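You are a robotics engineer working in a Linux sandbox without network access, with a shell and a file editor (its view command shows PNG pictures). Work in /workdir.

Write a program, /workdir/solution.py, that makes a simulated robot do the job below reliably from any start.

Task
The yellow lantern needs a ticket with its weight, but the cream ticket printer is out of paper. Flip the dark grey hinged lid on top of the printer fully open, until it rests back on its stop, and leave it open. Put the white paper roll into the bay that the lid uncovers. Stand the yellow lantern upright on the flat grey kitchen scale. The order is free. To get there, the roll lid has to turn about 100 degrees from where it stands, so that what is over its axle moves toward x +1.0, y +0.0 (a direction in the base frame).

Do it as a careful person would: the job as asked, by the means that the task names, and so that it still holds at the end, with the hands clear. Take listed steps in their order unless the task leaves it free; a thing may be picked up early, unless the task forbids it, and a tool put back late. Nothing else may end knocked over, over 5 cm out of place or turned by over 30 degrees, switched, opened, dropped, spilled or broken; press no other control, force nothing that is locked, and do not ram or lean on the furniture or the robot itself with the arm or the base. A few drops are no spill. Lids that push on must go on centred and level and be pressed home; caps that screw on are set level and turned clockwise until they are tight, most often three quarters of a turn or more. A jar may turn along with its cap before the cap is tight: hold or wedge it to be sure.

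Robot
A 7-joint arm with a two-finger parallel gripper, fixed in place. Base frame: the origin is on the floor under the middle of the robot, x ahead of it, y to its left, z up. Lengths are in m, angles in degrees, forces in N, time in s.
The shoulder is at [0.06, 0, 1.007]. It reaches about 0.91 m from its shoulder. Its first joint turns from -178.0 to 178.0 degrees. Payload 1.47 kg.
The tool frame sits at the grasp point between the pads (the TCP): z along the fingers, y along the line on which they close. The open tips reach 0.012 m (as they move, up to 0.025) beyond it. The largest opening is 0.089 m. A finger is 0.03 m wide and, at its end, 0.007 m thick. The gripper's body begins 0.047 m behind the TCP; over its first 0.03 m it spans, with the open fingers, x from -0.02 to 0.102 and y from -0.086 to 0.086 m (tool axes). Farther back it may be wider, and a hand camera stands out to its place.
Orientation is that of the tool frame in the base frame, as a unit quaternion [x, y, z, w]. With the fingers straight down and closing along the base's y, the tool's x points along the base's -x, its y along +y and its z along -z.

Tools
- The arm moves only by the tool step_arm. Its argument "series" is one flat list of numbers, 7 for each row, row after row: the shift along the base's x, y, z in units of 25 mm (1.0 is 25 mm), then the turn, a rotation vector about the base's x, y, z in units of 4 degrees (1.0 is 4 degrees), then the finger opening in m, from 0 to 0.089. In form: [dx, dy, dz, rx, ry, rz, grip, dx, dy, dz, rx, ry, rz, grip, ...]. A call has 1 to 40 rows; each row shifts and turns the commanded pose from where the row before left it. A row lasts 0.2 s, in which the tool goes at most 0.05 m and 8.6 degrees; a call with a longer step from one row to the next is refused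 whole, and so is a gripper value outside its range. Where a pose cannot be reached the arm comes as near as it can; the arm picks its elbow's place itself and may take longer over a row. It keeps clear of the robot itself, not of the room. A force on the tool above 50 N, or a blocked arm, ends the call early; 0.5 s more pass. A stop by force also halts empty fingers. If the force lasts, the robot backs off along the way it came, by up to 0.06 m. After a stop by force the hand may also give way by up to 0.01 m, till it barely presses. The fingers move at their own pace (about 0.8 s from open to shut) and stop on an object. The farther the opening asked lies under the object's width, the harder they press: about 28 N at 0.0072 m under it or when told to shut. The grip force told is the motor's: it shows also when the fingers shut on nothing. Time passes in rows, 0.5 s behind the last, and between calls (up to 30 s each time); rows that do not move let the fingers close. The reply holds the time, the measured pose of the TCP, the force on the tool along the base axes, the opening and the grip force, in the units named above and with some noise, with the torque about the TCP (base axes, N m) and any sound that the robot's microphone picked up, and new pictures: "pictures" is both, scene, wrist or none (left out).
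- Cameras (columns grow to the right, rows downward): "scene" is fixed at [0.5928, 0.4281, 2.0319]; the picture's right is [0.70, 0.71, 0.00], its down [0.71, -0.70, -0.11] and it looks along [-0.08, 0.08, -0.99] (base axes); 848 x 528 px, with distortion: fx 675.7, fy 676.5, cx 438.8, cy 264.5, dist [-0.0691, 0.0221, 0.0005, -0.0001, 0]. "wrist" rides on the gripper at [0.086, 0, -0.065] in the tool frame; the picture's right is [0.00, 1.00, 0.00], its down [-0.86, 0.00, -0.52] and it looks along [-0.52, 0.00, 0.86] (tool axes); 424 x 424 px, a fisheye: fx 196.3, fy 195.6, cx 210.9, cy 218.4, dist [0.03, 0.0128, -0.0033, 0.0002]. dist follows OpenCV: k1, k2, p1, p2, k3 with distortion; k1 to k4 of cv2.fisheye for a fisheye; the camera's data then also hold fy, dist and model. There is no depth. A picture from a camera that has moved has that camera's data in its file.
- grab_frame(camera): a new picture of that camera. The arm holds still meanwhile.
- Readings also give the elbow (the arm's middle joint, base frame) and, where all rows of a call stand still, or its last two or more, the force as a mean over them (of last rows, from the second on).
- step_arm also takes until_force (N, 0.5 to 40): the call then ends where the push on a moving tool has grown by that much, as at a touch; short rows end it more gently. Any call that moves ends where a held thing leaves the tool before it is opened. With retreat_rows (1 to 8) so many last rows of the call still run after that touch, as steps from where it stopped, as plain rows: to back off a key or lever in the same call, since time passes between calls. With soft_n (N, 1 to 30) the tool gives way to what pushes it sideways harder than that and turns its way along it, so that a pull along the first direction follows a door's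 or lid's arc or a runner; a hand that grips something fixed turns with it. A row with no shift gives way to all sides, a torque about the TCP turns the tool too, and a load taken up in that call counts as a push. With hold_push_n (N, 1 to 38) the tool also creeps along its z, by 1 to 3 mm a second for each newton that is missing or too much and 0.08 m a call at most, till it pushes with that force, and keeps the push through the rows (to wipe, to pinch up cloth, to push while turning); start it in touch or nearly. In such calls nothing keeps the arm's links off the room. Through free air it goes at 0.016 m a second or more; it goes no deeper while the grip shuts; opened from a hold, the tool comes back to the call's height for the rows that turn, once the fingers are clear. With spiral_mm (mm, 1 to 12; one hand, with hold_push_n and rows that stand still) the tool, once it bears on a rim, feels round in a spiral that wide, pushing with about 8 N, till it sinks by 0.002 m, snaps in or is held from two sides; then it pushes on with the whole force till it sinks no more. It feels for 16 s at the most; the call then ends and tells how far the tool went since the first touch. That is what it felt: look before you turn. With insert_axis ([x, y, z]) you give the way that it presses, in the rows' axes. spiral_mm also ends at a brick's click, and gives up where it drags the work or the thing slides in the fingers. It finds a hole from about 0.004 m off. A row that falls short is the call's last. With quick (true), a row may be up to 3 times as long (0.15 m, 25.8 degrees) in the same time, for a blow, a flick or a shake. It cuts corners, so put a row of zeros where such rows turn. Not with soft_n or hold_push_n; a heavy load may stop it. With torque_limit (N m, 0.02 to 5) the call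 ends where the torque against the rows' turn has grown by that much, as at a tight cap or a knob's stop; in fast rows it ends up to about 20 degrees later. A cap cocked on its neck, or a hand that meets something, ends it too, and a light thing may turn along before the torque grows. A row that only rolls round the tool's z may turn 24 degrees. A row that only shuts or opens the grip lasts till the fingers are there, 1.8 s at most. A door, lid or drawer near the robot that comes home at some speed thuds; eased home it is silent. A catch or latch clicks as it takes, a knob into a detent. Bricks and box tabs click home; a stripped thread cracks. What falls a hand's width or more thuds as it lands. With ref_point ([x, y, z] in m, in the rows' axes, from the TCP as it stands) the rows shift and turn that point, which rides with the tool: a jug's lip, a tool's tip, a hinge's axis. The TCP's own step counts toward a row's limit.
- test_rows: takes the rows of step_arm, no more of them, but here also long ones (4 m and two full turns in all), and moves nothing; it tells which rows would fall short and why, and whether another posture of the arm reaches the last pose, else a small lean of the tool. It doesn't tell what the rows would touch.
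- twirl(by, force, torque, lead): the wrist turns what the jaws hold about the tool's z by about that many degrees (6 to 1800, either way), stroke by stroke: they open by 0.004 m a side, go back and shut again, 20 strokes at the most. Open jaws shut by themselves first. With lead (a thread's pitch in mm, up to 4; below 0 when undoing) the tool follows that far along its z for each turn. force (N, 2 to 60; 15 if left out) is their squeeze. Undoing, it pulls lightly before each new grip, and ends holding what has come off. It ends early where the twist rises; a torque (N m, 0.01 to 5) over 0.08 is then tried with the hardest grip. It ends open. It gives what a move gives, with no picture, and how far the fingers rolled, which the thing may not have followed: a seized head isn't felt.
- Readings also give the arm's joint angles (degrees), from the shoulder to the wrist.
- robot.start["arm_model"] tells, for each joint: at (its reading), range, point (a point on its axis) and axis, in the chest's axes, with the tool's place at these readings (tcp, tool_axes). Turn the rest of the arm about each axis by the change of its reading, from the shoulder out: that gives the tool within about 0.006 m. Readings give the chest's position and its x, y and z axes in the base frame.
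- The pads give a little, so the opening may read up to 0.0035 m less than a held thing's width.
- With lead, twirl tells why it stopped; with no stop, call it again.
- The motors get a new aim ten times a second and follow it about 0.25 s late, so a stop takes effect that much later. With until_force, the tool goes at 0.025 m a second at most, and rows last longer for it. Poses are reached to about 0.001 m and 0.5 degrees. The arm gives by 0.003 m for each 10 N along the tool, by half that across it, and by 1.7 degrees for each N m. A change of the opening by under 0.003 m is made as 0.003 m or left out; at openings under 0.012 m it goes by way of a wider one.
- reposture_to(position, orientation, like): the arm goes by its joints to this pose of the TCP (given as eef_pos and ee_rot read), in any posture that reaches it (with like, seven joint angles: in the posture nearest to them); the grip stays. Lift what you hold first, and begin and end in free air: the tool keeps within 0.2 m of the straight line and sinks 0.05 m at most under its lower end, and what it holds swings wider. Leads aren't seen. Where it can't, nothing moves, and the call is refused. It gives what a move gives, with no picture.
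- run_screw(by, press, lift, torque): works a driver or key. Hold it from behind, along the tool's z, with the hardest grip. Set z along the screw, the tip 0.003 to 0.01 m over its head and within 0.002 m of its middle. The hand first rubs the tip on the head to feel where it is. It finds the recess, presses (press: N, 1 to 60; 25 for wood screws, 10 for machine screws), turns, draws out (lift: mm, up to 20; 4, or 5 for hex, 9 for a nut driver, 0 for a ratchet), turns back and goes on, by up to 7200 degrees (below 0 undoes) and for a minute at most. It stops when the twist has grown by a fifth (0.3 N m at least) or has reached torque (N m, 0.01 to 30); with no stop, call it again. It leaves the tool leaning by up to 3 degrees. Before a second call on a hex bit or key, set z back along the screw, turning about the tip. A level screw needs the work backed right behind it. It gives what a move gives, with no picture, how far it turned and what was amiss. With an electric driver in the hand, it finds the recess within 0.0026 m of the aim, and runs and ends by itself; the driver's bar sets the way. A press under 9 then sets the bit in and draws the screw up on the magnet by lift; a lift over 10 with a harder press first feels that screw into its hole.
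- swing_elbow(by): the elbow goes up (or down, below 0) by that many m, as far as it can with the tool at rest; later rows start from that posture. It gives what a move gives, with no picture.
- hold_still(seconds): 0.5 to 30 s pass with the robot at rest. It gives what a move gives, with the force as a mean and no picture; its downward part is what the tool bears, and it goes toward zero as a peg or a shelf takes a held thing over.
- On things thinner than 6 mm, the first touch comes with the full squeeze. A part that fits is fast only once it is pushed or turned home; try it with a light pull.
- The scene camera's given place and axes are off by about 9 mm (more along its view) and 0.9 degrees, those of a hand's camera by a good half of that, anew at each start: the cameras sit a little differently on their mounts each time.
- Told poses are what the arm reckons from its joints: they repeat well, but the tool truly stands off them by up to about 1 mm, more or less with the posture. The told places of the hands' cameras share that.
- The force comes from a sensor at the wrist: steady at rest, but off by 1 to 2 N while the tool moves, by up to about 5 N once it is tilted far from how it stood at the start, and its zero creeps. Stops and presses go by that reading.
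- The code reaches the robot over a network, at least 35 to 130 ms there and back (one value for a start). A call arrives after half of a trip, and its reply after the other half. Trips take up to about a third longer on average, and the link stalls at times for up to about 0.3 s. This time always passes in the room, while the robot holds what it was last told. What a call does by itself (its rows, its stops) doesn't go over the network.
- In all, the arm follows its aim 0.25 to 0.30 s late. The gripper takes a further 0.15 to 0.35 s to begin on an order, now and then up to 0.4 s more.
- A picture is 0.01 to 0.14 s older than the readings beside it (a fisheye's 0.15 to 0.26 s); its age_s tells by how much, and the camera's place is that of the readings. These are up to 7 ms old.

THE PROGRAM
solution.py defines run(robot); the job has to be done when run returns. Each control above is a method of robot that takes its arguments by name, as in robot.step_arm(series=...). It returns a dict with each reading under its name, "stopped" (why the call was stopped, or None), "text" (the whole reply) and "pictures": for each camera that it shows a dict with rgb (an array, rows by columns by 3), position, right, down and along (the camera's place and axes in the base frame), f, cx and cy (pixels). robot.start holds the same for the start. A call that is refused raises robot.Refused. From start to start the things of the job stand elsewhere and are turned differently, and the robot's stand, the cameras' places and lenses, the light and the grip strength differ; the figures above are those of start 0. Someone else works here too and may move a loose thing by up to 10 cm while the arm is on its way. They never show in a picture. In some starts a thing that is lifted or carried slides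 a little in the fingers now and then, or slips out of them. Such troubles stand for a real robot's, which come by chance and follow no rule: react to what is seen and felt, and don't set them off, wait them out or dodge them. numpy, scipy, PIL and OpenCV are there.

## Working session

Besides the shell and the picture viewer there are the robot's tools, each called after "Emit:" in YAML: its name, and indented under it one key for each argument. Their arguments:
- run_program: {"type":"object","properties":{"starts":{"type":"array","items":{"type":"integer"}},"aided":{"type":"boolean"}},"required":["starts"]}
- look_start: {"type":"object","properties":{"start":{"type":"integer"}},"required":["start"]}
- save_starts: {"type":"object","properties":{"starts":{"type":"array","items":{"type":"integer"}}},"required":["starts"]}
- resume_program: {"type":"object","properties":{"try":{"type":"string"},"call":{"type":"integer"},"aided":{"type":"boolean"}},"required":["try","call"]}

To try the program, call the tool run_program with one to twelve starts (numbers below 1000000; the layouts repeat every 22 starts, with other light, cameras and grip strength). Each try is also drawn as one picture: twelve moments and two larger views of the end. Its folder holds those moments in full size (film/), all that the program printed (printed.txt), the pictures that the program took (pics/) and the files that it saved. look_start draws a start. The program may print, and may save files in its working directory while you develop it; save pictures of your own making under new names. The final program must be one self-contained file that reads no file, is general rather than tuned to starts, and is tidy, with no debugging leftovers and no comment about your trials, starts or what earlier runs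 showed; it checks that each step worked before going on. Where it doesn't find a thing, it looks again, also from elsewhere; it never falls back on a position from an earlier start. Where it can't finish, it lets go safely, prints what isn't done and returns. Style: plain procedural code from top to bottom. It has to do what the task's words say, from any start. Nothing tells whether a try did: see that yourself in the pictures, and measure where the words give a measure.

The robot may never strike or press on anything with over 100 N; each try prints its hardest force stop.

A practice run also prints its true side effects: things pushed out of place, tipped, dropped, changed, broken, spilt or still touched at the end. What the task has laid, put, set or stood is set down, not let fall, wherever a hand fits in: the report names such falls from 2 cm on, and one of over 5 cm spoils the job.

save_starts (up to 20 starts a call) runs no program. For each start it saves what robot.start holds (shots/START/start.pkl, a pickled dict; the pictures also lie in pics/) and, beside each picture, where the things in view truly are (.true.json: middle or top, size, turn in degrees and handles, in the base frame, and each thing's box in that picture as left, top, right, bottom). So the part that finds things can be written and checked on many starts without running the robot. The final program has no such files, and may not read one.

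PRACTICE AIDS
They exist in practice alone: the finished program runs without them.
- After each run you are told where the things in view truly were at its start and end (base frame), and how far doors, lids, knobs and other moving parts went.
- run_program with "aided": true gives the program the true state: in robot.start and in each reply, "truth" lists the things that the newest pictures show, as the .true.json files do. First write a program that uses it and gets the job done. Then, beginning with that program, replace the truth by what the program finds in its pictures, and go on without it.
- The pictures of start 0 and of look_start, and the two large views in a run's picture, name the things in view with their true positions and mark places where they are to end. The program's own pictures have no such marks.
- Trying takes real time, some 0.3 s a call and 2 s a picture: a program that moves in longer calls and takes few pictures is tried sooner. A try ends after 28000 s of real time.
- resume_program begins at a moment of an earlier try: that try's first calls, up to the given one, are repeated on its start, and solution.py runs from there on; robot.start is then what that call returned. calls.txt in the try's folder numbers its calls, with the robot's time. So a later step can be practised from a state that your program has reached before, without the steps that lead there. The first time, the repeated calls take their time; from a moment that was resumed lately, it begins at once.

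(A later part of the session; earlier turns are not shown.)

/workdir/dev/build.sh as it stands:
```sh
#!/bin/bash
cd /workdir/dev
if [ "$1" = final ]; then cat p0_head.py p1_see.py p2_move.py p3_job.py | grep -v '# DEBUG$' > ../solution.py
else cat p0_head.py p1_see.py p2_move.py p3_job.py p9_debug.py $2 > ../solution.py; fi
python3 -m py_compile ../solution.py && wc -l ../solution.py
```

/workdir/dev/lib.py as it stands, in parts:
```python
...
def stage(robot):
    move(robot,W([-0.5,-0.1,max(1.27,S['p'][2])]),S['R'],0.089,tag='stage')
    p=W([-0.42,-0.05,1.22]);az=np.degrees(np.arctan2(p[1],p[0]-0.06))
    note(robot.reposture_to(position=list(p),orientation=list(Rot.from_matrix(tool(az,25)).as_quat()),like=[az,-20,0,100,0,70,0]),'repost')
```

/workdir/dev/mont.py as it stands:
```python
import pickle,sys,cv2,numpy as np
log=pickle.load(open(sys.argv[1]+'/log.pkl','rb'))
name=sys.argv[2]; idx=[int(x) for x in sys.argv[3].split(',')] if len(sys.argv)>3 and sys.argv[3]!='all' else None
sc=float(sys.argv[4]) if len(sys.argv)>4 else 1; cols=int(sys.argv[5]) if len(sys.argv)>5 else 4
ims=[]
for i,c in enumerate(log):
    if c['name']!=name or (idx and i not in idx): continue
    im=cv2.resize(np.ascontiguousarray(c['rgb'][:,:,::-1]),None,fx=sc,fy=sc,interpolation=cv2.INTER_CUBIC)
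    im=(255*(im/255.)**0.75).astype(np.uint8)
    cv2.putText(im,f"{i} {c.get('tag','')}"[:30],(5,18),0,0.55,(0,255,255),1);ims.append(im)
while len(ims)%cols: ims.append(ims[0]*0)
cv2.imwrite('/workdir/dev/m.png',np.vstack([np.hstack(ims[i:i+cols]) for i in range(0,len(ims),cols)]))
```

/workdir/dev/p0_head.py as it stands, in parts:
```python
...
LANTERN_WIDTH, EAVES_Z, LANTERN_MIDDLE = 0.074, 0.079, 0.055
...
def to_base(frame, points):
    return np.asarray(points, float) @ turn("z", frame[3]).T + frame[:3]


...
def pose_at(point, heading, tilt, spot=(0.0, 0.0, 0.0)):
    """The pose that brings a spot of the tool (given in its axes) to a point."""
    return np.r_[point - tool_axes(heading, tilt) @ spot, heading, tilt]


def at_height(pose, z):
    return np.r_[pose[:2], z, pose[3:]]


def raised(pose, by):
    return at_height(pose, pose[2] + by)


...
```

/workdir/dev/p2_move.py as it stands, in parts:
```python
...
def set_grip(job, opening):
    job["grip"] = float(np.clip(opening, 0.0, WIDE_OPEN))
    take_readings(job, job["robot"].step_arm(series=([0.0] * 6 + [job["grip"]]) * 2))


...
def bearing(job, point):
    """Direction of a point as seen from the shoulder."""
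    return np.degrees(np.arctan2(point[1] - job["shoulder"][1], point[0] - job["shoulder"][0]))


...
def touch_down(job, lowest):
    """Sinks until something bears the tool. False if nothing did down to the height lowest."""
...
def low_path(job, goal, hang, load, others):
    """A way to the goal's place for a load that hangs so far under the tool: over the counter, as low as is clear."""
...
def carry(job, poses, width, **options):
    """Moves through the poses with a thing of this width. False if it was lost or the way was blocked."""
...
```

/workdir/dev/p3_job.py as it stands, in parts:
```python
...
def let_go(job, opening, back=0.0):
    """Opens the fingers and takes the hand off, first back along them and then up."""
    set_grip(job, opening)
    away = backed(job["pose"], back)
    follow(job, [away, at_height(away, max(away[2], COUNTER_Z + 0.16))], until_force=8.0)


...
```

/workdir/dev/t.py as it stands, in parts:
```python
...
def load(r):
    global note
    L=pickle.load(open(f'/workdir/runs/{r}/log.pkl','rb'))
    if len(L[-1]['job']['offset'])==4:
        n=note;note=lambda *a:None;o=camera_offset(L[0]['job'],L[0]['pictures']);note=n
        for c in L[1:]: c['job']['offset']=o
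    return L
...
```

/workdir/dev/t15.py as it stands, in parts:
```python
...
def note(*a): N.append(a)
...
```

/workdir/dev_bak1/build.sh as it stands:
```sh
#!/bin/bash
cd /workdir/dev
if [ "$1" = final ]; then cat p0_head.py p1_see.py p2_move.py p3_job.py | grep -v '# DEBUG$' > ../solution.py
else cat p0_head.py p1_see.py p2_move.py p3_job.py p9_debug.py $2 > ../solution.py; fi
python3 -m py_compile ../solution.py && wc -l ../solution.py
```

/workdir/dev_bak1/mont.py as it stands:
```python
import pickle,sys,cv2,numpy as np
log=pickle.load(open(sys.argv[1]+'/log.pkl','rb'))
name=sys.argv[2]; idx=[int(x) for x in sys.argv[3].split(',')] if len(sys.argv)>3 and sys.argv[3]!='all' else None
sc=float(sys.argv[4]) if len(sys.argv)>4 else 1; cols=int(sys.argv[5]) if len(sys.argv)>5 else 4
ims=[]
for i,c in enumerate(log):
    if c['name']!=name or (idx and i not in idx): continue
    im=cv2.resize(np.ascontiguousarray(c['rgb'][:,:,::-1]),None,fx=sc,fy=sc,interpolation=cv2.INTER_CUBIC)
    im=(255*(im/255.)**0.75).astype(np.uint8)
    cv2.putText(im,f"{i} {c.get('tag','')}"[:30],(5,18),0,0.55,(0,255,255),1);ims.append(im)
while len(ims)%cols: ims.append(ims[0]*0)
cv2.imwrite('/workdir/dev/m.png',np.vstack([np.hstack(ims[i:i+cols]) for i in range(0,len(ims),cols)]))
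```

View /workdir/dev/m.png

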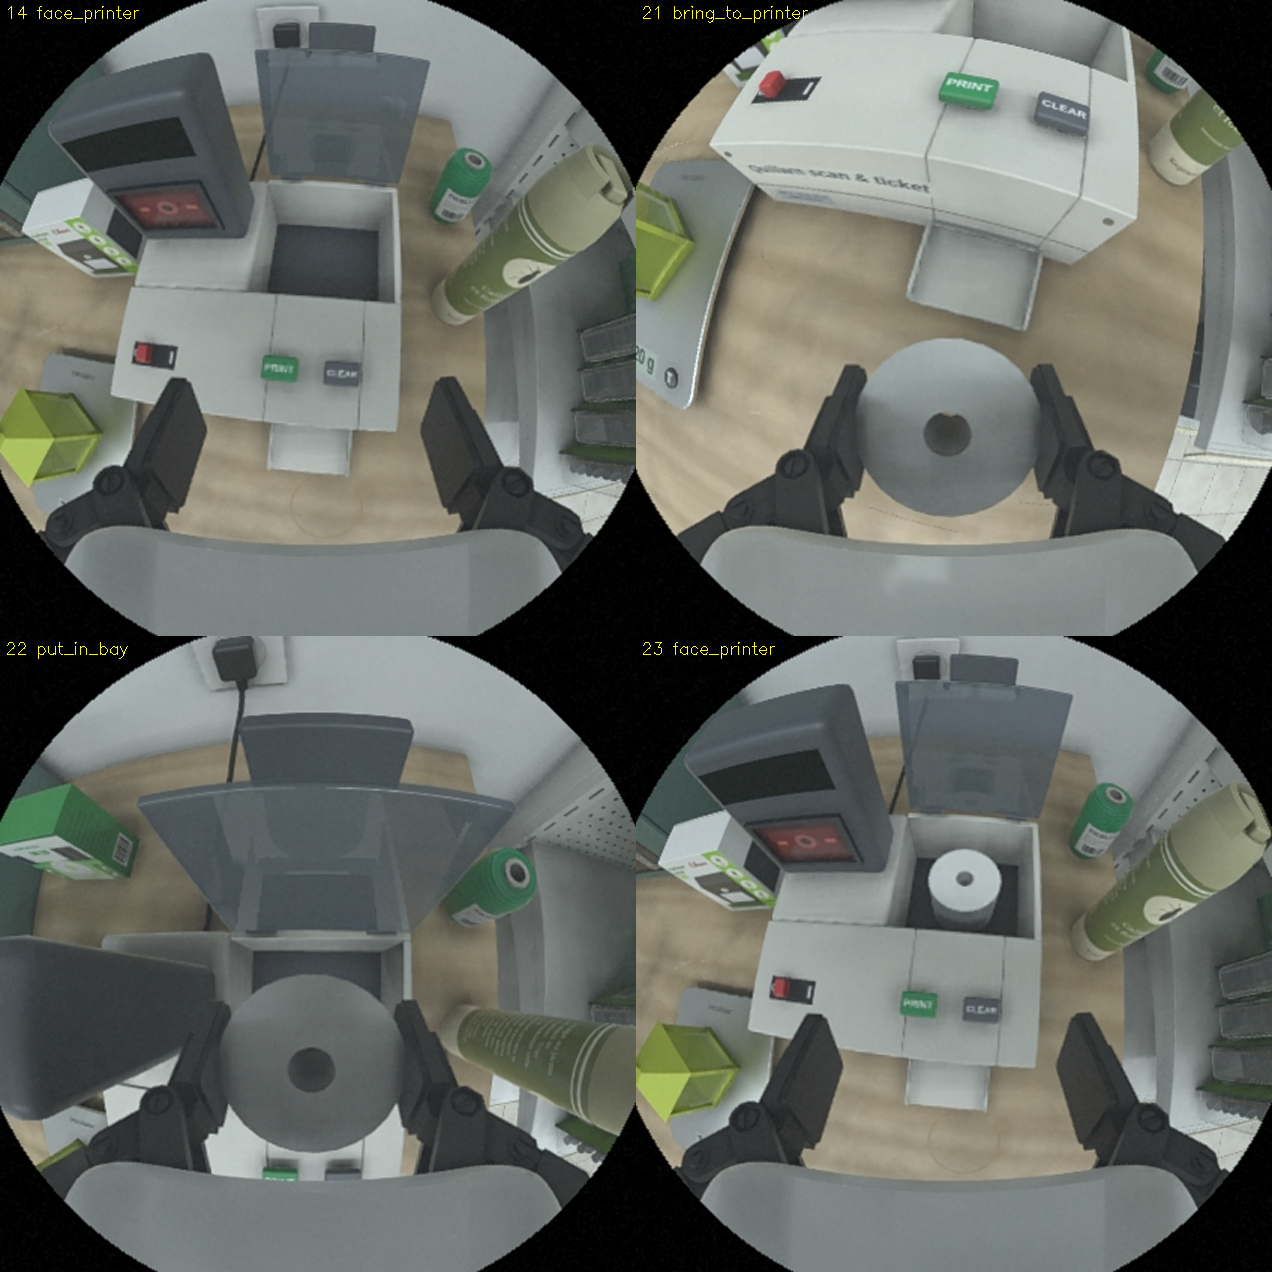

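```bash
cd /workdir && cat dev/xlib.py; cat dev/x3.py | head -40; grep -h "stage" runs/0{09,12,15}*/dbg.txt | awk '$3>0.008' | wc -l; for d in runs/0{09,12,15}*; do grep -B3 -E "stage [0-9] 0\.0[2-9]" $d/dbg.txt | grep -E "^   (lantern|roll|stage)" | cut -c1-30 | tr '\n' ' '; echo $d; done
```

```text
def restore(robot,path,i):
    L=pickle.load(open('/workdir/runs/'+path+'/log.pkl','rb'));job=dict(L[i]['job']);job['robot']=robot
    if len(job['offset'])==4: job['offset']=camera_offset(L[0]['job'],L[0]['pictures'])
    take_readings(job,robot.start);return job
def tell(job,name='ticket paper roll'):
    r=job['robot'].step_arm(series=[0.0]*6+[job['grip']],pictures='wrist');take_readings(job,r)
    t=[t for t in r['truth'] if t['name']==name]
    return f"{r['t']:.0f}s:"+(f"{1000*(t[0]['centre'][2]-job['position'][2]):.0f}/{t[0]['tilt']}" if t else '?')
def restore(robot,path,i):
    L=pickle.load(open('/workdir/runs/'+path+'/log.pkl','rb'));job=dict(L[i]['job']);job['robot']=robot
    if len(job['offset'])==4: job['offset']=camera_offset(L[0]['job'],L[0]['pictures'])
    take_readings(job,robot.start);return job
def tell(job,name='ticket paper roll'):
    r=job['robot'].step_arm(series=[0.0]*6+[job['grip']],pictures='wrist');take_readings(job,r)
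    t=[t for t in r['truth'] if t['name']==name]
    return f"{r['t']:.0f}s:"+(f"{1000*(t[0]['centre'][2]-job['position'][2]):.0f}/{t[0]['tilt']}" if t else '?')
def run(robot):
    job=restore(robot,'012_start8',15)
    for z,tilt,shut in [(0.04,35,1)]*7+[(0.04,35,0),(0.04,35,1)]*3:
        roll=survey(job,lambda v:roll_anywhere(job,v))
        if roll is None or roll[4]: print('roll',roll);return
        g=pose_at(roll[:3]+[0,0,z],bearing(job,roll),tilt)
        travel(job,raised(g,0.09),1.08);roll=find_roll(job,look(job),roll,0.1);g=pose_at(roll[:3]+[0,0,z],bearing(job,roll),tilt)
        follow(job,[raised(g,0.07),g]);set_grip(job,0.0 if shut else 0.052)
        out=[tell(job)];mid=pose_at(to_base(job['room'],[-0.42,0.03,z+0.045]),*g[3:])
        carry(job,[raised(g,0.045)],0.064);out.append(tell(job))
        for i in range(1):
            if not holds(job,0.064): break
            carry(job,[mid+np.r_[0,0.025*(-1)**i,0,0,0]],0.064);out.append(tell(job))
        print(z,tilt,shut,*out,job['force'])
        if holds(job,0.064): touch_down(job,g[2]-0.01)
        let_go(job,WIDE_OPEN)
8
   lantern 1.5539 [  0.5106       lantern 0.4974 [  0.5692       stage 0 0.0599 runs/009_start1
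runs/009_start2
runs/009_start3
   lantern 1.4111 [ 0.6539  0.    lantern 0.5771 [  0.6192       stage 0 0.0566 runs/009_start4
runs/009_start5
runs/009_start6
   lantern 2.6594 [ 0.4286  0.    lantern 0.6607 [  0.4872       stage 0 0.0804 runs/012_start10
runs/012_start11
   lantern 1.9327 [ 0.6319  0.    lantern 0.6331 [ 0.6759  0.    stage 0 0.0712 runs/012_start12
runs/012_start13
runs/012_start15
runs/012_start16
   lantern 1.2641 [ 0.5998  0.    lantern 0.6117 [ 0.6302  0.    stage 0 0.0558 runs/012_start17
runs/012_start7
runs/012_start8
runs/012_start9
runs/015_start10
runs/015_start17
runs/015_start18
runs/015_start19
runs/015_start20
runs/015_start21
   stage 0 0.001    lantern 0.5728 [ 0.6609  0.    stage 1 0.0723 runs/015_start4
runs/015_start7
runs/015_start8
```

```bash
cd /workdir
cat > dev/stage.py <<'E'

def which(robot):
    for n in STAGED:
        s=pickle.load(open(f'/workdir/shots/{n}/start.pkl','rb'))
        if np.allclose(s['pictures']['scene']['position'],robot.start['pictures']['scene']['position'],atol=1e-5) and np.allclose(s['pictures']['scene']['right'],robot.start['pictures']['scene']['right'],atol=1e-5): return STAGED[n]
PLAN=[]
def hook(job,where):
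    if where=='ready': PLAN.append(which(job['robot']));print('staged',PLAN[0])
_bay,_scale=put_in_bay,put_on_scale
def put_in_bay(job,width):
    if PLAN[0] and PLAN[0][0]=='roll':
        _,x,y,z,h,tilt=PLAN[0]
        g=pose_at(to_base(job['printer'],[x,y,z]),job['printer'][3]+h,tilt)
        if not carry(job,[at_height(job['pose'],max(g[2],job['pose'][2])),g],width): return False
        PLAN[0]=None;set_grip(job,0.08);note('set STAGED DROP');return False
    return _bay(job,width)
def put_on_scale(job,tilt,others):
    if PLAN[0] and PLAN[0][0]=='lantern':
        _,x,y,z,h,t=PLAN[0];PLAN[0]=None
        p=to_base(job['scale'],[x,y,z]);g=pose_at(p,bearing(job,p)+h,t)
        carry(job,low_path(job,np.r_[g[:4],tilt],EAVES_Z+0.005,(0.04,0.068),others)+[raised(g,0.02)],LANTERN_WIDTH)
        touch_down(job,g[2]);set_grip(job,0.089);note('set STAGED DROP');let_go(job,0.089,0.06);return False
    return _scale(job,tilt,others)
E
cat > dev/stage_tab.py <<'E'

STAGED={2:('roll',-0.272,0,0.18,10,35),3:('roll',-0.252,0,0.18,10,35),5:('roll',-0.218,0,0.18,8,35),6:('roll',-0.18,0,0.18,6,35),
9:('roll',-0.15,0,0.18,5,35),11:('roll',-0.118,0,0.18,3,35),13:('roll',-0.066,0.002,0.18,0,35),15:('roll',-0.40,0.0,0.075,40,-25)}
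E
dev/build.sh debug "stage_tab.py stage.py"
```

```text
1130 ../solution.py
```

Emit:
run_program:
  starts: [2,3,5,6,9,11,13,15]
  aided: true

```text
start 2: the program ran to its end; ended at 212 s after 110 calls; force stops 0; side effects: ticket roll tipped; picture: runs/016_start2/film.png
truly, at the start (base frame, m): roll lid middle [0.793, -0.169, 0.99], turned to -0.0 degrees (shut 0.0, open 100.0); ticket paper roll middle [0.603, -0.16, 0.93], turned 66.0 degrees; yellow tealight lantern middle [0.581, 0.119, 0.967], turned 174.0 degrees; kitchen scale pan top [0.84, 0.178, 0.918], turned -135.0 degrees; olive cockroach spray can middle [0.315, -0.382, 1.215], turned -153.0 degrees; solar wall light box middle [0.255, -0.388, 1.523], turned -135.0 degrees; olive cockroach spray can middle [0.324, -0.458, 1.215], turned -133.0 degrees; solar wall light box middle [0.394, -0.377, 1.523], turned -135.0 degrees; solar wall light box middle [0.294, -0.426, 1.523], turned -136.0 degrees; solar wall light box middle [0.434, -0.413, 1.523], turned -134.0 degrees; olive cockroach spray can middle [0.47, -0.478, 1.215], turned -151.0 degrees; olive cockroach spray can middle [0.333, -0.526, 1.215], turned -148.0 degrees; olive cockroach spray can middle [0.281, -0.542, 1.215], turned -148.0 degrees; olive cockroach spray can middle [0.43, -0.519, 1.215], turned -124.0 degrees; solar wall light box middle [0.47, -0.454, 1.523], turned -136.0 degrees; olive cockroach spray can middle [0.196, -0.555, 1.215], turned -101.0 degrees
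truly, at the end (base frame, m): roll lid middle [0.852, -0.229, 1.056], turned to 100.0 degrees (shut 0.0, open 100.0); ticket paper roll middle [0.803, -0.173, 0.944], turned -44.0 degrees; yellow tealight lantern middle [0.843, 0.179, 0.985], turned -167.0 degrees; kitchen scale pan top [0.84, 0.178, 0.918], turned -135.0 degrees; clear key middle [0.703, -0.104, 0.992], slid to -0.0 (shut 0.0, open 0.003); print key middle [0.735, -0.072, 0.992], slid to -0.0 (shut 0.0, open 0.003); printer power switch middle [0.816, 0.009, 0.991], slid to 0.0 (shut 0.0, open 0.012); kitchen scale tare button middle [0.728, 0.213, 0.919], slid to -0.0 (shut 0.0, open 0.002); price ticket printer middle [0.786, -0.081, 1.017], turned -135.0 degrees; olive cockroach spray can middle [0.682, -0.265, 1.017], turned -135.0 degrees; kitchen scale middle [0.827, 0.191, 0.909], turned -135.0 degrees
truly, parts that move: roll lid turns from 0 (shut) to 100 (open) degrees: -0 at the start, -0 to 100 on the way, 100 at the end; clear key slides from 0 (shut) to 3 (open) mm: -0 at the start, -0 to -0 on the way, -0 at the end; print key slides from 0 (shut) to 3 (open) mm: -0 at the start, -0 to -0 on the way, -0 at the end; printer power switch slides from 0 (shut) to 12 (open) mm: 0 at the start, 0 to 0 on the way, 0 at the end; kitchen scale tare button slides from 0 (shut) to 2 (open) mm: -0 at the start, -0 to -0 on the way, -0 at the end; test box door turns from 0 (shut) to 115 (open) degrees: 0 at the start, 0 to 0 on the way, 0 at the end
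staged ('roll', -0.272, 0, 0.18, 10, 35)
Done: the lantern upright on the scale
Done: the lid fully open
Done: the roll in the bay

start 3: the program ran to its end; ended at 206 s after 107 calls; force stops 0; side effects: none; picture: runs/016_start3/film.png
truly, at the start (base frame, m): roll lid middle [0.793, -0.169, 0.99], turned to -0.0 degrees (shut 0.0, open 100.0); ticket paper roll middle [0.527, 0.039, 0.93], turned -14.0 degrees; yellow tealight lantern middle [0.417, 0.127, 0.967], turned -4.0 degrees; kitchen scale pan top [0.84, 0.178, 0.918], turned -135.0 degrees; olive cockroach spray can middle [0.315, -0.382, 1.215], turned -153.0 degrees; solar wall light box middle [0.255, -0.388, 1.523], turned -135.0 degrees; olive cockroach spray can middle [0.324, -0.458, 1.215], turned -133.0 degrees; solar wall light box middle [0.294, -0.426, 1.523], turned -136.0 degrees; solar wall light box middle [0.394, -0.377, 1.523], turned -135.0 degrees; olive cockroach spray can middle [0.333, -0.526, 1.215], turned -148.0 degrees; olive cockroach spray can middle [0.281, -0.542, 1.215], turned -148.0 degrees; olive cockroach spray can middle [0.196, -0.555, 1.215], turned -101.0 degrees; solar wall light box middle [0.434, -0.413, 1.523], turned -134.0 degrees; olive cockroach spray can middle [0.144, -0.566, 1.215], turned -171.0 degrees; olive cockroach spray can middle [0.244, -0.581, 1.215], turned -118.0 degrees; olive cockroach spray can middle [0.47, -0.478, 1.215], turned -151.0 degrees
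truly, at the end (base frame, m): roll lid middle [0.852, -0.228, 1.056], turned to 100.0 degrees (shut 0.0, open 100.0); ticket paper roll middle [0.797, -0.17, 0.942], turned -138.0 degrees; yellow tealight lantern middle [0.839, 0.178, 0.985], turned -77.0 degrees; kitchen scale pan top [0.84, 0.178, 0.918], turned -135.0 degrees; clear key middle [0.704, -0.104, 0.992], slid to -0.0 (shut 0.0, open 0.003); print key middle [0.735, -0.072, 0.992], slid to -0.0 (shut 0.0, open 0.003); printer power switch middle [0.816, 0.009, 0.991], slid to 0.0 (shut 0.0, open 0.012); kitchen scale tare button middle [0.728, 0.213, 0.919], slid to -0.0 (shut 0.0, open 0.002); price ticket printer middle [0.787, -0.081, 1.017], turned -135.0 degrees; olive cockroach spray can middle [0.682, -0.265, 1.017], turned -135.0 degrees; kitchen scale middle [0.827, 0.191, 0.909], turned -135.0 degrees
truly, parts that move: roll lid turns from 0 (shut) to 100 (open) degrees: -0 at the start, -0 to 100 on the way, 100 at the end; clear key slides from 0 (shut) to 3 (open) mm: -0 at the start, -0 to -0 on the way, -0 at the end; print key slides from 0 (shut) to 3 (open) mm: -0 at the start, -0 to -0 on the way, -0 at the end; printer power switch slides from 0 (shut) to 12 (open) mm: -0 at the start, -0 to -0 on the way, 0 at the end; kitchen scale tare button slides from 0 (shut) to 2 (open) mm: -0 at the start, -0 to -0 on the way, -0 at the end; test box door turns from 0 (shut) to 115 (open) degrees: 0 at the start, 0 to 0 on the way, 0 at the end
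staged ('roll', -0.252, 0, 0.18, 10, 35)
Done: the lantern upright on the scale
Done: the lid fully open
Done: the roll in the bay

start 5: the program ran to its end; ended at 388 s after 211 calls; force stops 0; side effects: ticket roll tipped; ticket roll was dropped, not set down; picture: runs/016_start5/film.png
truly, at the start (base frame, m): roll lid middle [0.793, -0.169, 0.99], turned to -0.0 degrees (shut 0.0, open 100.0); ticket paper roll middle [0.508, -0.026, 0.93], turned -132.0 degrees; yellow tealight lantern middle [0.592, 0.172, 0.967], turned 123.0 degrees; kitchen scale pan top [0.84, 0.178, 0.918], turned -135.0 degrees; olive cockroach spray can middle [0.315, -0.382, 1.215], turned -153.0 degrees; olive cockroach spray can middle [0.324, -0.458, 1.215], turned -133.0 degrees; solar wall light box middle [0.255, -0.388, 1.523], turned -135.0 degrees; solar wall light box middle [0.394, -0.377, 1.523], turned -135.0 degrees; solar wall light box middle [0.294, -0.426, 1.523], turned -136.0 degrees; solar wall light box middle [0.434, -0.413, 1.523], turned -134.0 degrees; olive cockroach spray can middle [0.47, -0.478, 1.215], turned -151.0 degrees; olive cockroach spray can middle [0.333, -0.526, 1.215], turned -148.0 degrees; olive cockroach spray can middle [0.43, -0.519, 1.215], turned -124.0 degrees; olive cockroach spray can middle [0.281, -0.542, 1.215], turned -148.0 degrees; solar wall light box middle [0.47, -0.454, 1.523], turned -136.0 degrees
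truly, at the end (base frame, m): roll lid middle [0.853, -0.228, 1.056], turned to 100.0 degrees (shut 0.0, open 100.0); ticket paper roll middle [0.66, -0.032, 0.938], turned -131.0 degrees; printer roll bay top [0.802, -0.171, 0.912], turned -135.0 degrees; yellow tealight lantern middle [0.84, 0.179, 0.985], turned 103.0 degrees; kitchen scale pan top [0.84, 0.178, 0.918], turned -135.0 degrees; clear key middle [0.704, -0.103, 0.992], slid to -0.0 (shut 0.0, open 0.003); print key middle [0.736, -0.071, 0.992], slid to -0.0 (shut 0.0, open 0.003); printer power switch middle [0.818, 0.01, 0.991], slid to 0.0 (shut 0.0, open 0.012); kitchen scale tare button middle [0.728, 0.213, 0.919], slid to -0.0 (shut 0.0, open 0.002); price ticket printer middle [0.788, -0.08, 1.017], turned -135.0 degrees; olive cockroach spray can middle [0.682, -0.265, 1.017], turned -135.0 degrees; kitchen scale middle [0.827, 0.191, 0.909], turned -135.0 degrees
truly, parts that move: roll lid turns from 0 (shut) to 100 (open) degrees: -0 at the start, -0 to 100 on the way, 100 at the end; clear key slides from 0 (shut) to 3 (open) mm: -0 at the start, -0 to -0 on the way, -0 at the end; print key slides from 0 (shut) to 3 (open) mm: -0 at the start, -0 to -0 on the way, -0 at the end; printer power switch slides from 0 (shut) to 12 (open) mm: 0 at the start, 0 to 0 on the way, 0 at the end; kitchen scale tare button slides from 0 (shut) to 2 (open) mm: -0 at the start, -0 to -0 on the way, -0 at the end; test box door turns from 0 (shut) to 115 (open) degrees: 0 at the start, 0 to 0 on the way, 0 at the end
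staged ('roll', -0.218, 0, 0.18, 8, 35)
Done: the lantern upright on the scale
Done: the lid fully open
Not done: the roll in the bay

start 6: the program ran to its end; ended at 199 s after 107 calls; force stops 0; side effects: none; picture: runs/016_start6/film.png
truly, at the start (base frame, m): roll lid middle [0.793, -0.098, 0.99], turned to -0.0 degrees (shut 0.0, open 100.0); ticket paper roll middle [0.571, -0.083, 0.93], turned 70.0 degrees; yellow tealight lantern middle [0.643, 0.147, 0.967], turned 14.0 degrees; kitchen scale pan top [0.84, 0.249, 0.918], turned -135.0 degrees
truly, at the end (base frame, m): roll lid middle [0.852, -0.158, 1.056], turned to 100.0 degrees (shut 0.0, open 100.0); ticket paper roll middle [0.798, -0.1, 0.942], turned -4.0 degrees; yellow tealight lantern middle [0.841, 0.25, 0.985], turned 18.0 degrees; kitchen scale pan top [0.84, 0.249, 0.918], turned -135.0 degrees; clear key middle [0.703, -0.033, 0.992], slid to -0.0 (shut 0.0, open 0.003); print key middle [0.735, -0.002, 0.992], slid to -0.0 (shut 0.0, open 0.003); printer power switch middle [0.816, 0.08, 0.991], slid to 0.0 (shut 0.0, open 0.012); kitchen scale tare button middle [0.728, 0.284, 0.919], slid to -0.0 (shut 0.0, open 0.002); price ticket printer middle [0.787, -0.01, 1.017], turned -135.0 degrees; olive cockroach spray can middle [0.682, -0.194, 1.017], turned -135.0 degrees; kitchen scale middle [0.827, 0.262, 0.909], turned -135.0 degrees
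truly, parts that move: roll lid turns from 0 (shut) to 100 (open) degrees: -0 at the start, -0 to 100 on the way, 100 at the end; clear key slides from 0 (shut) to 3 (open) mm: -0 at the start, -0 to 0.4 on the way, -0 at the end; print key slides from 0 (shut) to 3 (open) mm: -0 at the start, -0 to 0.4 on the way, -0 at the end; printer power switch slides from 0 (shut) to 12 (open) mm: 0 at the start, 0 to 0 on the way, 0 at the end; kitchen scale tare button slides from 0 (shut) to 2 (open) mm: -0 at the start, -0 to -0 on the way, -0 at the end; top ticket cabinet drawer slides from 0 (shut) to 475 (open) mm: 0 at the start, 0 to 0 on the way, 0 at the end; second ticket cabinet drawer slides from 0 (shut) to 475 (open) mm: 0 at the start, 0 to 0 on the way, 0 at the end; test box door turns from 0 (shut) to 115 (open) degrees: 0 at the start, 0 to 0 on the way, 0 at the end
staged ('roll', -0.18, 0, 0.18, 6, 35)
Done: the lantern upright on the scale
Done: the lid fully open
Done: the roll in the bay

start 9: the program ran to its end; ended at 228 s after 127 calls; force stops 0; side effects: none; picture: runs/016_start9/film.png
truly, at the start (base frame, m): roll lid middle [0.491, -0.631, 0.99], turned to -0.0 degrees (shut 0.0, open 100.0); ticket paper roll middle [0.324, -0.358, 0.93], turned 93.0 degrees; yellow tealight lantern middle [0.478, -0.247, 0.967], turned 109.0 degrees; kitchen scale pan top [0.77, -0.418, 0.918], turned 180.0 degrees
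truly, at the end (base frame, m): roll lid middle [0.492, -0.715, 1.056], turned to 100.0 degrees (shut 0.0, open 100.0); ticket paper roll middle [0.493, -0.638, 0.942], turned 25.0 degrees; yellow tealight lantern middle [0.77, -0.419, 0.985], turned 149.0 degrees; kitchen scale pan top [0.77, -0.418, 0.918], turned 180.0 degrees; clear key middle [0.475, -0.523, 0.992], slid to -0.0 (shut 0.0, open 0.003); print key middle [0.52, -0.522, 0.992], slid to -0.0 (shut 0.0, open 0.003); printer power switch middle [0.635, -0.522, 0.991], slid to 0.0 (shut 0.0, open 0.012); kitchen scale tare button middle [0.715, -0.314, 0.919], slid to -0.0 (shut 0.0, open 0.002); price ticket printer middle [0.55, -0.565, 1.017], turned -180.0 degrees; olive cockroach spray can middle [0.345, -0.62, 1.017], turned 180.0 degrees; kitchen scale middle [0.77, -0.4, 0.909], turned 180.0 degrees
truly, parts that move: roll lid turns from 0 (shut) to 100 (open) degrees: -0 at the start, -0 to 100 on the way, 100 at the end; clear key slides from 0 (shut) to 3 (open) mm: -0 at the start, -0 to -0 on the way, -0 at the end; print key slides from 0 (shut) to 3 (open) mm: -0 at the start, -0 to -0 on the way, -0 at the end; printer power switch slides from 0 (shut) to 12 (open) mm: 0 at the start, 0 to 0 on the way, 0 at the end; kitchen scale tare button slides from 0 (shut) to 2 (open) mm: -0 at the start, -0 to -0 on the way, -0 at the end; test box door turns from 0 (shut) to 115 (open) degrees: 0 at the start, 0 to 0 on the way, 0 at the end
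staged ('roll', -0.15, 0, 0.18, 5, 35)
Done: the lantern upright on the scale
Done: the lid fully open
Done: the roll in the bay

start 11: the program ran to its end; ended at 152 s after 81 calls; force stops 0; side effects: ticket roll tipped; ticket roll was dropped, not set down; picture: runs/016_start11/film.png
truly, at the start (base frame, m): roll lid middle [0.793, -0.169, 0.99], turned to -0.0 degrees (shut 0.0, open 100.0); ticket paper roll middle [0.479, -0.041, 0.93], turned 43.0 degrees; yellow tealight lantern middle [0.41, 0.034, 0.967], turned -179.0 degrees; kitchen scale pan top [0.84, 0.178, 0.918], turned -135.0 degrees
truly, at the end (base frame, m): roll lid middle [0.853, -0.228, 1.056], turned to 100.0 degrees (shut 0.0, open 100.0); ticket paper roll middle [0.795, -0.159, 0.944], turned 42.0 degrees; yellow tealight lantern middle [0.84, 0.179, 0.985], turned 103.0 degrees; kitchen scale pan top [0.84, 0.178, 0.918], turned -135.0 degrees; clear key middle [0.704, -0.105, 0.992], slid to -0.0 (shut 0.0, open 0.003); print key middle [0.736, -0.073, 0.992], slid to -0.0 (shut 0.0, open 0.003); printer power switch middle [0.817, 0.009, 0.991], slid to 0.0 (shut 0.0, open 0.012); kitchen scale tare button middle [0.728, 0.213, 0.919], slid to -0.0 (shut 0.0, open 0.002); price ticket printer middle [0.787, -0.081, 1.017], turned -135.0 degrees; olive cockroach spray can middle [0.682, -0.265, 1.017], turned -135.0 degrees; kitchen scale middle [0.827, 0.191, 0.909], turned -135.0 degrees
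truly, parts that move: roll lid turns from 0 (shut) to 100 (open) degrees: -0 at the start, -0 to 100 on the way, 100 at the end; clear key slides from 0 (shut) to 3 (open) mm: -0 at the start, -0 to -0 on the way, -0 at the end; print key slides from 0 (shut) to 3 (open) mm: -0 at the start, -0 to -0 on the way, -0 at the end; printer power switch slides from 0 (shut) to 12 (open) mm: 0 at the start, 0 to 0 on the way, 0 at the end; kitchen scale tare button slides from 0 (shut) to 2 (open) mm: -0 at the start, -0 to -0 on the way, -0 at the end; test box door turns from 0 (shut) to 115 (open) degrees: 0 at the start, 0 to 0 on the way, 0 at the end
staged ('roll', -0.118, 0, 0.18, 3, 35)
Done: the lantern upright on the scale
Done: the lid fully open
Done: the roll in the bay

start 13: the program ran to its end; ended at 158 s after 85 calls; force stops 0; side effects: ticket roll was dropped, not set down; picture: runs/016_start13/film.png
truly, at the start (base frame, m): roll lid middle [0.758, -0.134, 0.99], turned to -0.0 degrees (shut 0.0, open 100.0); ticket paper roll middle [0.527, 0.2, 0.93], turned -155.0 degrees; yellow tealight lantern middle [0.422, 0.118, 0.967], turned -5.0 degrees; kitchen scale pan top [0.805, 0.214, 0.918], turned -135.0 degrees; clear key middle [0.667, -0.066, 0.992], slid to -0.0 (shut 0.0, open 0.003)
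truly, at the end (base frame, m): roll lid middle [0.818, -0.192, 1.056], turned to 100.0 degrees (shut 0.0, open 100.0); ticket paper roll middle [0.759, -0.137, 0.942], turned 139.0 degrees; printer roll bay top [0.766, -0.136, 0.912], turned -135.0 degrees; yellow tealight lantern middle [0.805, 0.215, 0.985], turned 16.0 degrees; kitchen scale pan top [0.805, 0.214, 0.918], turned -135.0 degrees; clear key middle [0.669, -0.068, 0.992], slid to -0.0 (shut 0.0, open 0.003); print key middle [0.701, -0.036, 0.992], slid to -0.0 (shut 0.0, open 0.003); printer power switch middle [0.782, 0.045, 0.991], slid to 0.0 (shut 0.0, open 0.012); kitchen scale tare button middle [0.692, 0.248, 0.919], slid to -0.0 (shut 0.0, open 0.002); price ticket printer middle [0.752, -0.045, 1.017], turned -135.0 degrees; olive cockroach spray can middle [0.647, -0.23, 1.017], turned -135.0 degrees; kitchen scale middle [0.792, 0.226, 0.909], turned -135.0 degrees; top ticket cabinet drawer middle [0.62, 0.158, 0.779], slid to 0.0 (shut 0.0, open 0.475)
truly, parts that move: roll lid turns from 0 (shut) to 100 (open) degrees: -0 at the start, -0 to 100 on the way, 100 at the end; clear key slides from 0 (shut) to 3 (open) mm: -0 at the start, -0 to -0 on the way, -0 at the end; print key slides from 0 (shut) to 3 (open) mm: -0 at the start, -0 to -0 on the way, -0 at the end; printer power switch slides from 0 (shut) to 12 (open) mm: 0 at the start, 0 to 0 on the way, 0 at the end; kitchen scale tare button slides from 0 (shut) to 2 (open) mm: -0 at the start, -0 to -0 on the way, -0 at the end; top ticket cabinet drawer slides from 0 (shut) to 475 (open) mm: 0 at the start, 0 to 0 on the way, 0 at the end; second ticket cabinet drawer slides from 0 (shut) to 475 (open) mm: 0 at the start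, 0 to 0 on the way, 0 at the end; test box door turns from 0 (shut) to 115 (open) degrees: 0 at the start, 0 to 0 on the way, 0 at the end
staged ('roll', -0.066, 0.002, 0.18, 0, 35)
Done: the lantern upright on the scale
Done: the lid fully open
Done: the roll in the bay

start 15: the program ran to its end; ended at 219 s after 107 calls; force stops 0; side effects: ticket roll tipped; picture: runs/016_start15/film.png
truly, at the start (base frame, m): roll lid middle [0.793, -0.169, 0.99], turned to -0.0 degrees (shut 0.0, open 100.0); ticket paper roll middle [0.464, -0.069, 0.93], turned 133.0 degrees; yellow tealight lantern middle [0.573, 0.031, 0.967], turned -24.0 degrees; kitchen scale pan top [0.84, 0.178, 0.918], turned -135.0 degrees; olive cockroach spray can middle [0.315, -0.382, 1.215], turned -153.0 degrees; olive cockroach spray can middle [0.324, -0.458, 1.215], turned -133.0 degrees; olive cockroach spray can middle [0.281, -0.542, 1.215], turned -148.0 degrees; olive cockroach spray can middle [0.333, -0.526, 1.215], turned -148.0 degrees; olive cockroach spray can middle [0.196, -0.555, 1.215], turned -101.0 degrees; olive cockroach spray can middle [0.144, -0.566, 1.215], turned -171.0 degrees; olive cockroach spray can middle [0.244, -0.581, 1.215], turned -118.0 degrees; olive cockroach spray can middle [0.47, -0.478, 1.215], turned -151.0 degrees; olive cockroach spray can middle [0.43, -0.519, 1.215], turned -124.0 degrees; olive cockroach spray can middle [0.39, -0.559, 1.215], turned -137.0 degrees; olive cockroach spray can middle [0.195, -0.606, 1.215], turned -100.0 degrees; bulk hose coupler pack middle [0.294, -0.367, 0.915], turned -125.0 degrees
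truly, at the end (base frame, m): roll lid middle [0.855, -0.228, 1.056], turned to 100.0 degrees (shut 0.0, open 100.0); ticket paper roll middle [0.798, -0.173, 0.944], turned -45.0 degrees; yellow tealight lantern middle [0.84, 0.179, 0.985], turned 13.0 degrees; kitchen scale pan top [0.84, 0.178, 0.918], turned -135.0 degrees; clear key middle [0.705, -0.105, 0.992], slid to -0.0 (shut 0.0, open 0.003); print key middle [0.737, -0.072, 0.992], slid to -0.0 (shut 0.0, open 0.003); printer power switch middle [0.818, 0.01, 0.991], slid to 0.0 (shut 0.0, open 0.012); kitchen scale tare button middle [0.728, 0.213, 0.919], slid to -0.0 (shut 0.0, open 0.002); price ticket printer middle [0.788, -0.081, 1.017], turned -135.0 degrees; olive cockroach spray can middle [0.682, -0.265, 1.017], turned -135.0 degrees; kitchen scale middle [0.827, 0.191, 0.909], turned -135.0 degrees
truly, parts that move: roll lid turns from 0 (shut) to 100 (open) degrees: -0 at the start, -0 to 100 on the way, 100 at the end; clear key slides from 0 (shut) to 3 (open) mm: -0 at the start, -0 to -0 on the way, -0 at the end; print key slides from 0 (shut) to 3 (open) mm: -0 at the start, -0 to -0 on the way, -0 at the end; printer power switch slides from 0 (shut) to 12 (open) mm: 0 at the start, 0 to 0 on the way, 0 at the end; kitchen scale tare button slides from 0 (shut) to 2 (open) mm: -0 at the start, -0 to -0 on the way, -0 at the end; test box door turns from 0 (shut) to 115 (open) degrees: 0 at the start, 0 to 0 on the way, 0 at the end
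staged ('roll', -0.4, 0.0, 0.075, 40, -25)
Done: the lantern upright on the scale
Done: the lid fully open
Done: the roll in the bay
```

```bash
cd /workdir
sed -n '/STAGED/,$p' runs/016_start5/dbg.txt | cut -c1-210 | head -40; python3 dev/mont.py runs/016_start5 wrist 23,24,25,26,27,28 1 3
```

```text
   set STAGED DROP
22 face_printer t 131.6 [-0.208  0.001  0.2  ] 5 45 [-17, 8, 19, 101, -47, 44, 68] 0.0884 0.0 [('ticket', [0.66, -0.032, 0.938], -131.0, 91), ('yellow', [0.84, 0.179, 0.985], 103.0, 0)]
   printer 0.8716 0.9877
   lying roll 0.6868 [0.6727 0.8113]
23 pick_up t 138.1 [-0.262  0.003  0.16 ] 93 35 [-31, 10, 21, 100, 32, 56, -74] 0.0884 0.1 [('ticket', [0.66, -0.032, 0.938], -131.0, 91), ('yellow', [0.84, 0.179, 0.985], 103.0, 0)]
   lying roll 0.6689 [0.5161 0.7969]
   stage 0 0.0033
24 pick_up t 141.2 [-0.259  0.001  0.125] 92 35 [-31, 11, 21, 104, 34, 51, -76] 0.0884 0.1 [('ticket', [0.66, -0.032, 0.938], -131.0, 91), ('yellow', [0.84, 0.179, 0.985], 103.0, 0)]
   lying roll 0.6824 [0.5    0.6081]
   lying roll 0.663 [0.4868 0.6757]
   lying roll 0.6238 [0.5    0.5811]
   lying roll 0.6218 [0.25   0.2133]
   lying roll 0.6044 [0.2267 0.2   ]
25 face_printer t 150.2 [-0.208  0.001  0.2  ] 5 45 [-15, 8, 17, 101, -47, 44, 68] 0.0884 0.1 [('ticket', [0.66, -0.032, 0.938], -131.0, 91), ('yellow', [0.84, 0.179, 0.985], 103.0, 0)]
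   printer 0.8746 1.0
   lying roll 0.6925 [0.6545 0.8113]
26 pick_up t 156.7 [-0.262  0.004  0.16 ] 94 35 [-35, 11, 25, 99, 31, 56, -74] 0.0884 0.1 [('ticket', [0.66, -0.032, 0.938], -131.0, 91), ('yellow', [0.84, 0.179, 0.985], 103.0, 0)]
   lying roll 0.6673 [0.5323 0.8281]
   stage 0 0.0034
27 pick_up t 159.8 [-0.259  0.002  0.125] 92 35 [-35, 11, 25, 104, 32, 51, -75] 0.0884 0.1 [('ticket', [0.66, -0.032, 0.938], -131.0, 91), ('yellow', [0.84, 0.179, 0.985], 103.0, 0)]
   lying roll 0.6791 [0.4737 0.5   ]
   lying roll 0.6583 [0.4737 0.5811]
   lying roll 0.6227 [0.4868 0.5405]
   lying roll 0.6153 [0.25 0.32]
28 face_printer t 168.7 [-0.208  0.002  0.199] 5 45 [-18, 8, 20, 101, -47, 44, 68] 0.0884 0.1 [('ticket', [0.66, -0.032, 0.938], -131.0, 91), ('yellow', [0.84, 0.179, 0.985], 103.0, 0)]
   printer 0.879 0.9753
   lying roll 0.6925 [0.6364 0.8148]
29 pick_up t 175.1 [-0.262  0.003  0.159] 94 35 [-37, 11, 27, 99, 31, 56, -74] 0.0884 0.0 [('ticket', [0.66, -0.032, 0.938], -131.0, 91), ('yellow', [0.84, 0.179, 0.985], 103.0, 0)]
   lying roll 0.6687 [0.5161 0.8462]
   stage 0 0.0037
30 pick_up t 178.2 [-0.259  0.001  0.124] 92 35 [-36, 12, 27, 104, 32, 51, -75] 0.0884 0.1 [('ticket', [0.66, -0.032, 0.938], -131.0, 91), ('yellow', [0.84, 0.179, 0.985], 103.0, 0)]
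   lying roll 0.6792 [0.4868 0.6622]
   lying roll 0.6572 [0.4868 0.6622]
   lying roll 0.6202 [0.2105 0.2933]
   lying roll 0.6189 [0.4868 0.6486]
31 face_printer t 187.1 [-0.208  0.002  0.199] 5 45 [-19, 8, 22, 101, -48, 44, 69] 0.0884 0.0 [('ticket', [0.66, -0.032, 0.938], -131.0, 91), ('yellow', [0.84, 0.179, 0.985], 103.0, 0)]
   printer 0.8772 1.0
   lying roll 0.6856 [0.6545 0.8148]
32 pick_up t 193.4 [-0.262  0.003  0.159] 94 35 [-40, 11, 30, 100, 30, 55, -73] 0.0884 0.1 [('ticket', [0.66, -0.032, 0.938], -131.0, 91), ('yellow', [0.84, 0.179, 0.985], 103.0, 0)]
   lying roll 0.6729 [0.5484 0.6769]
```

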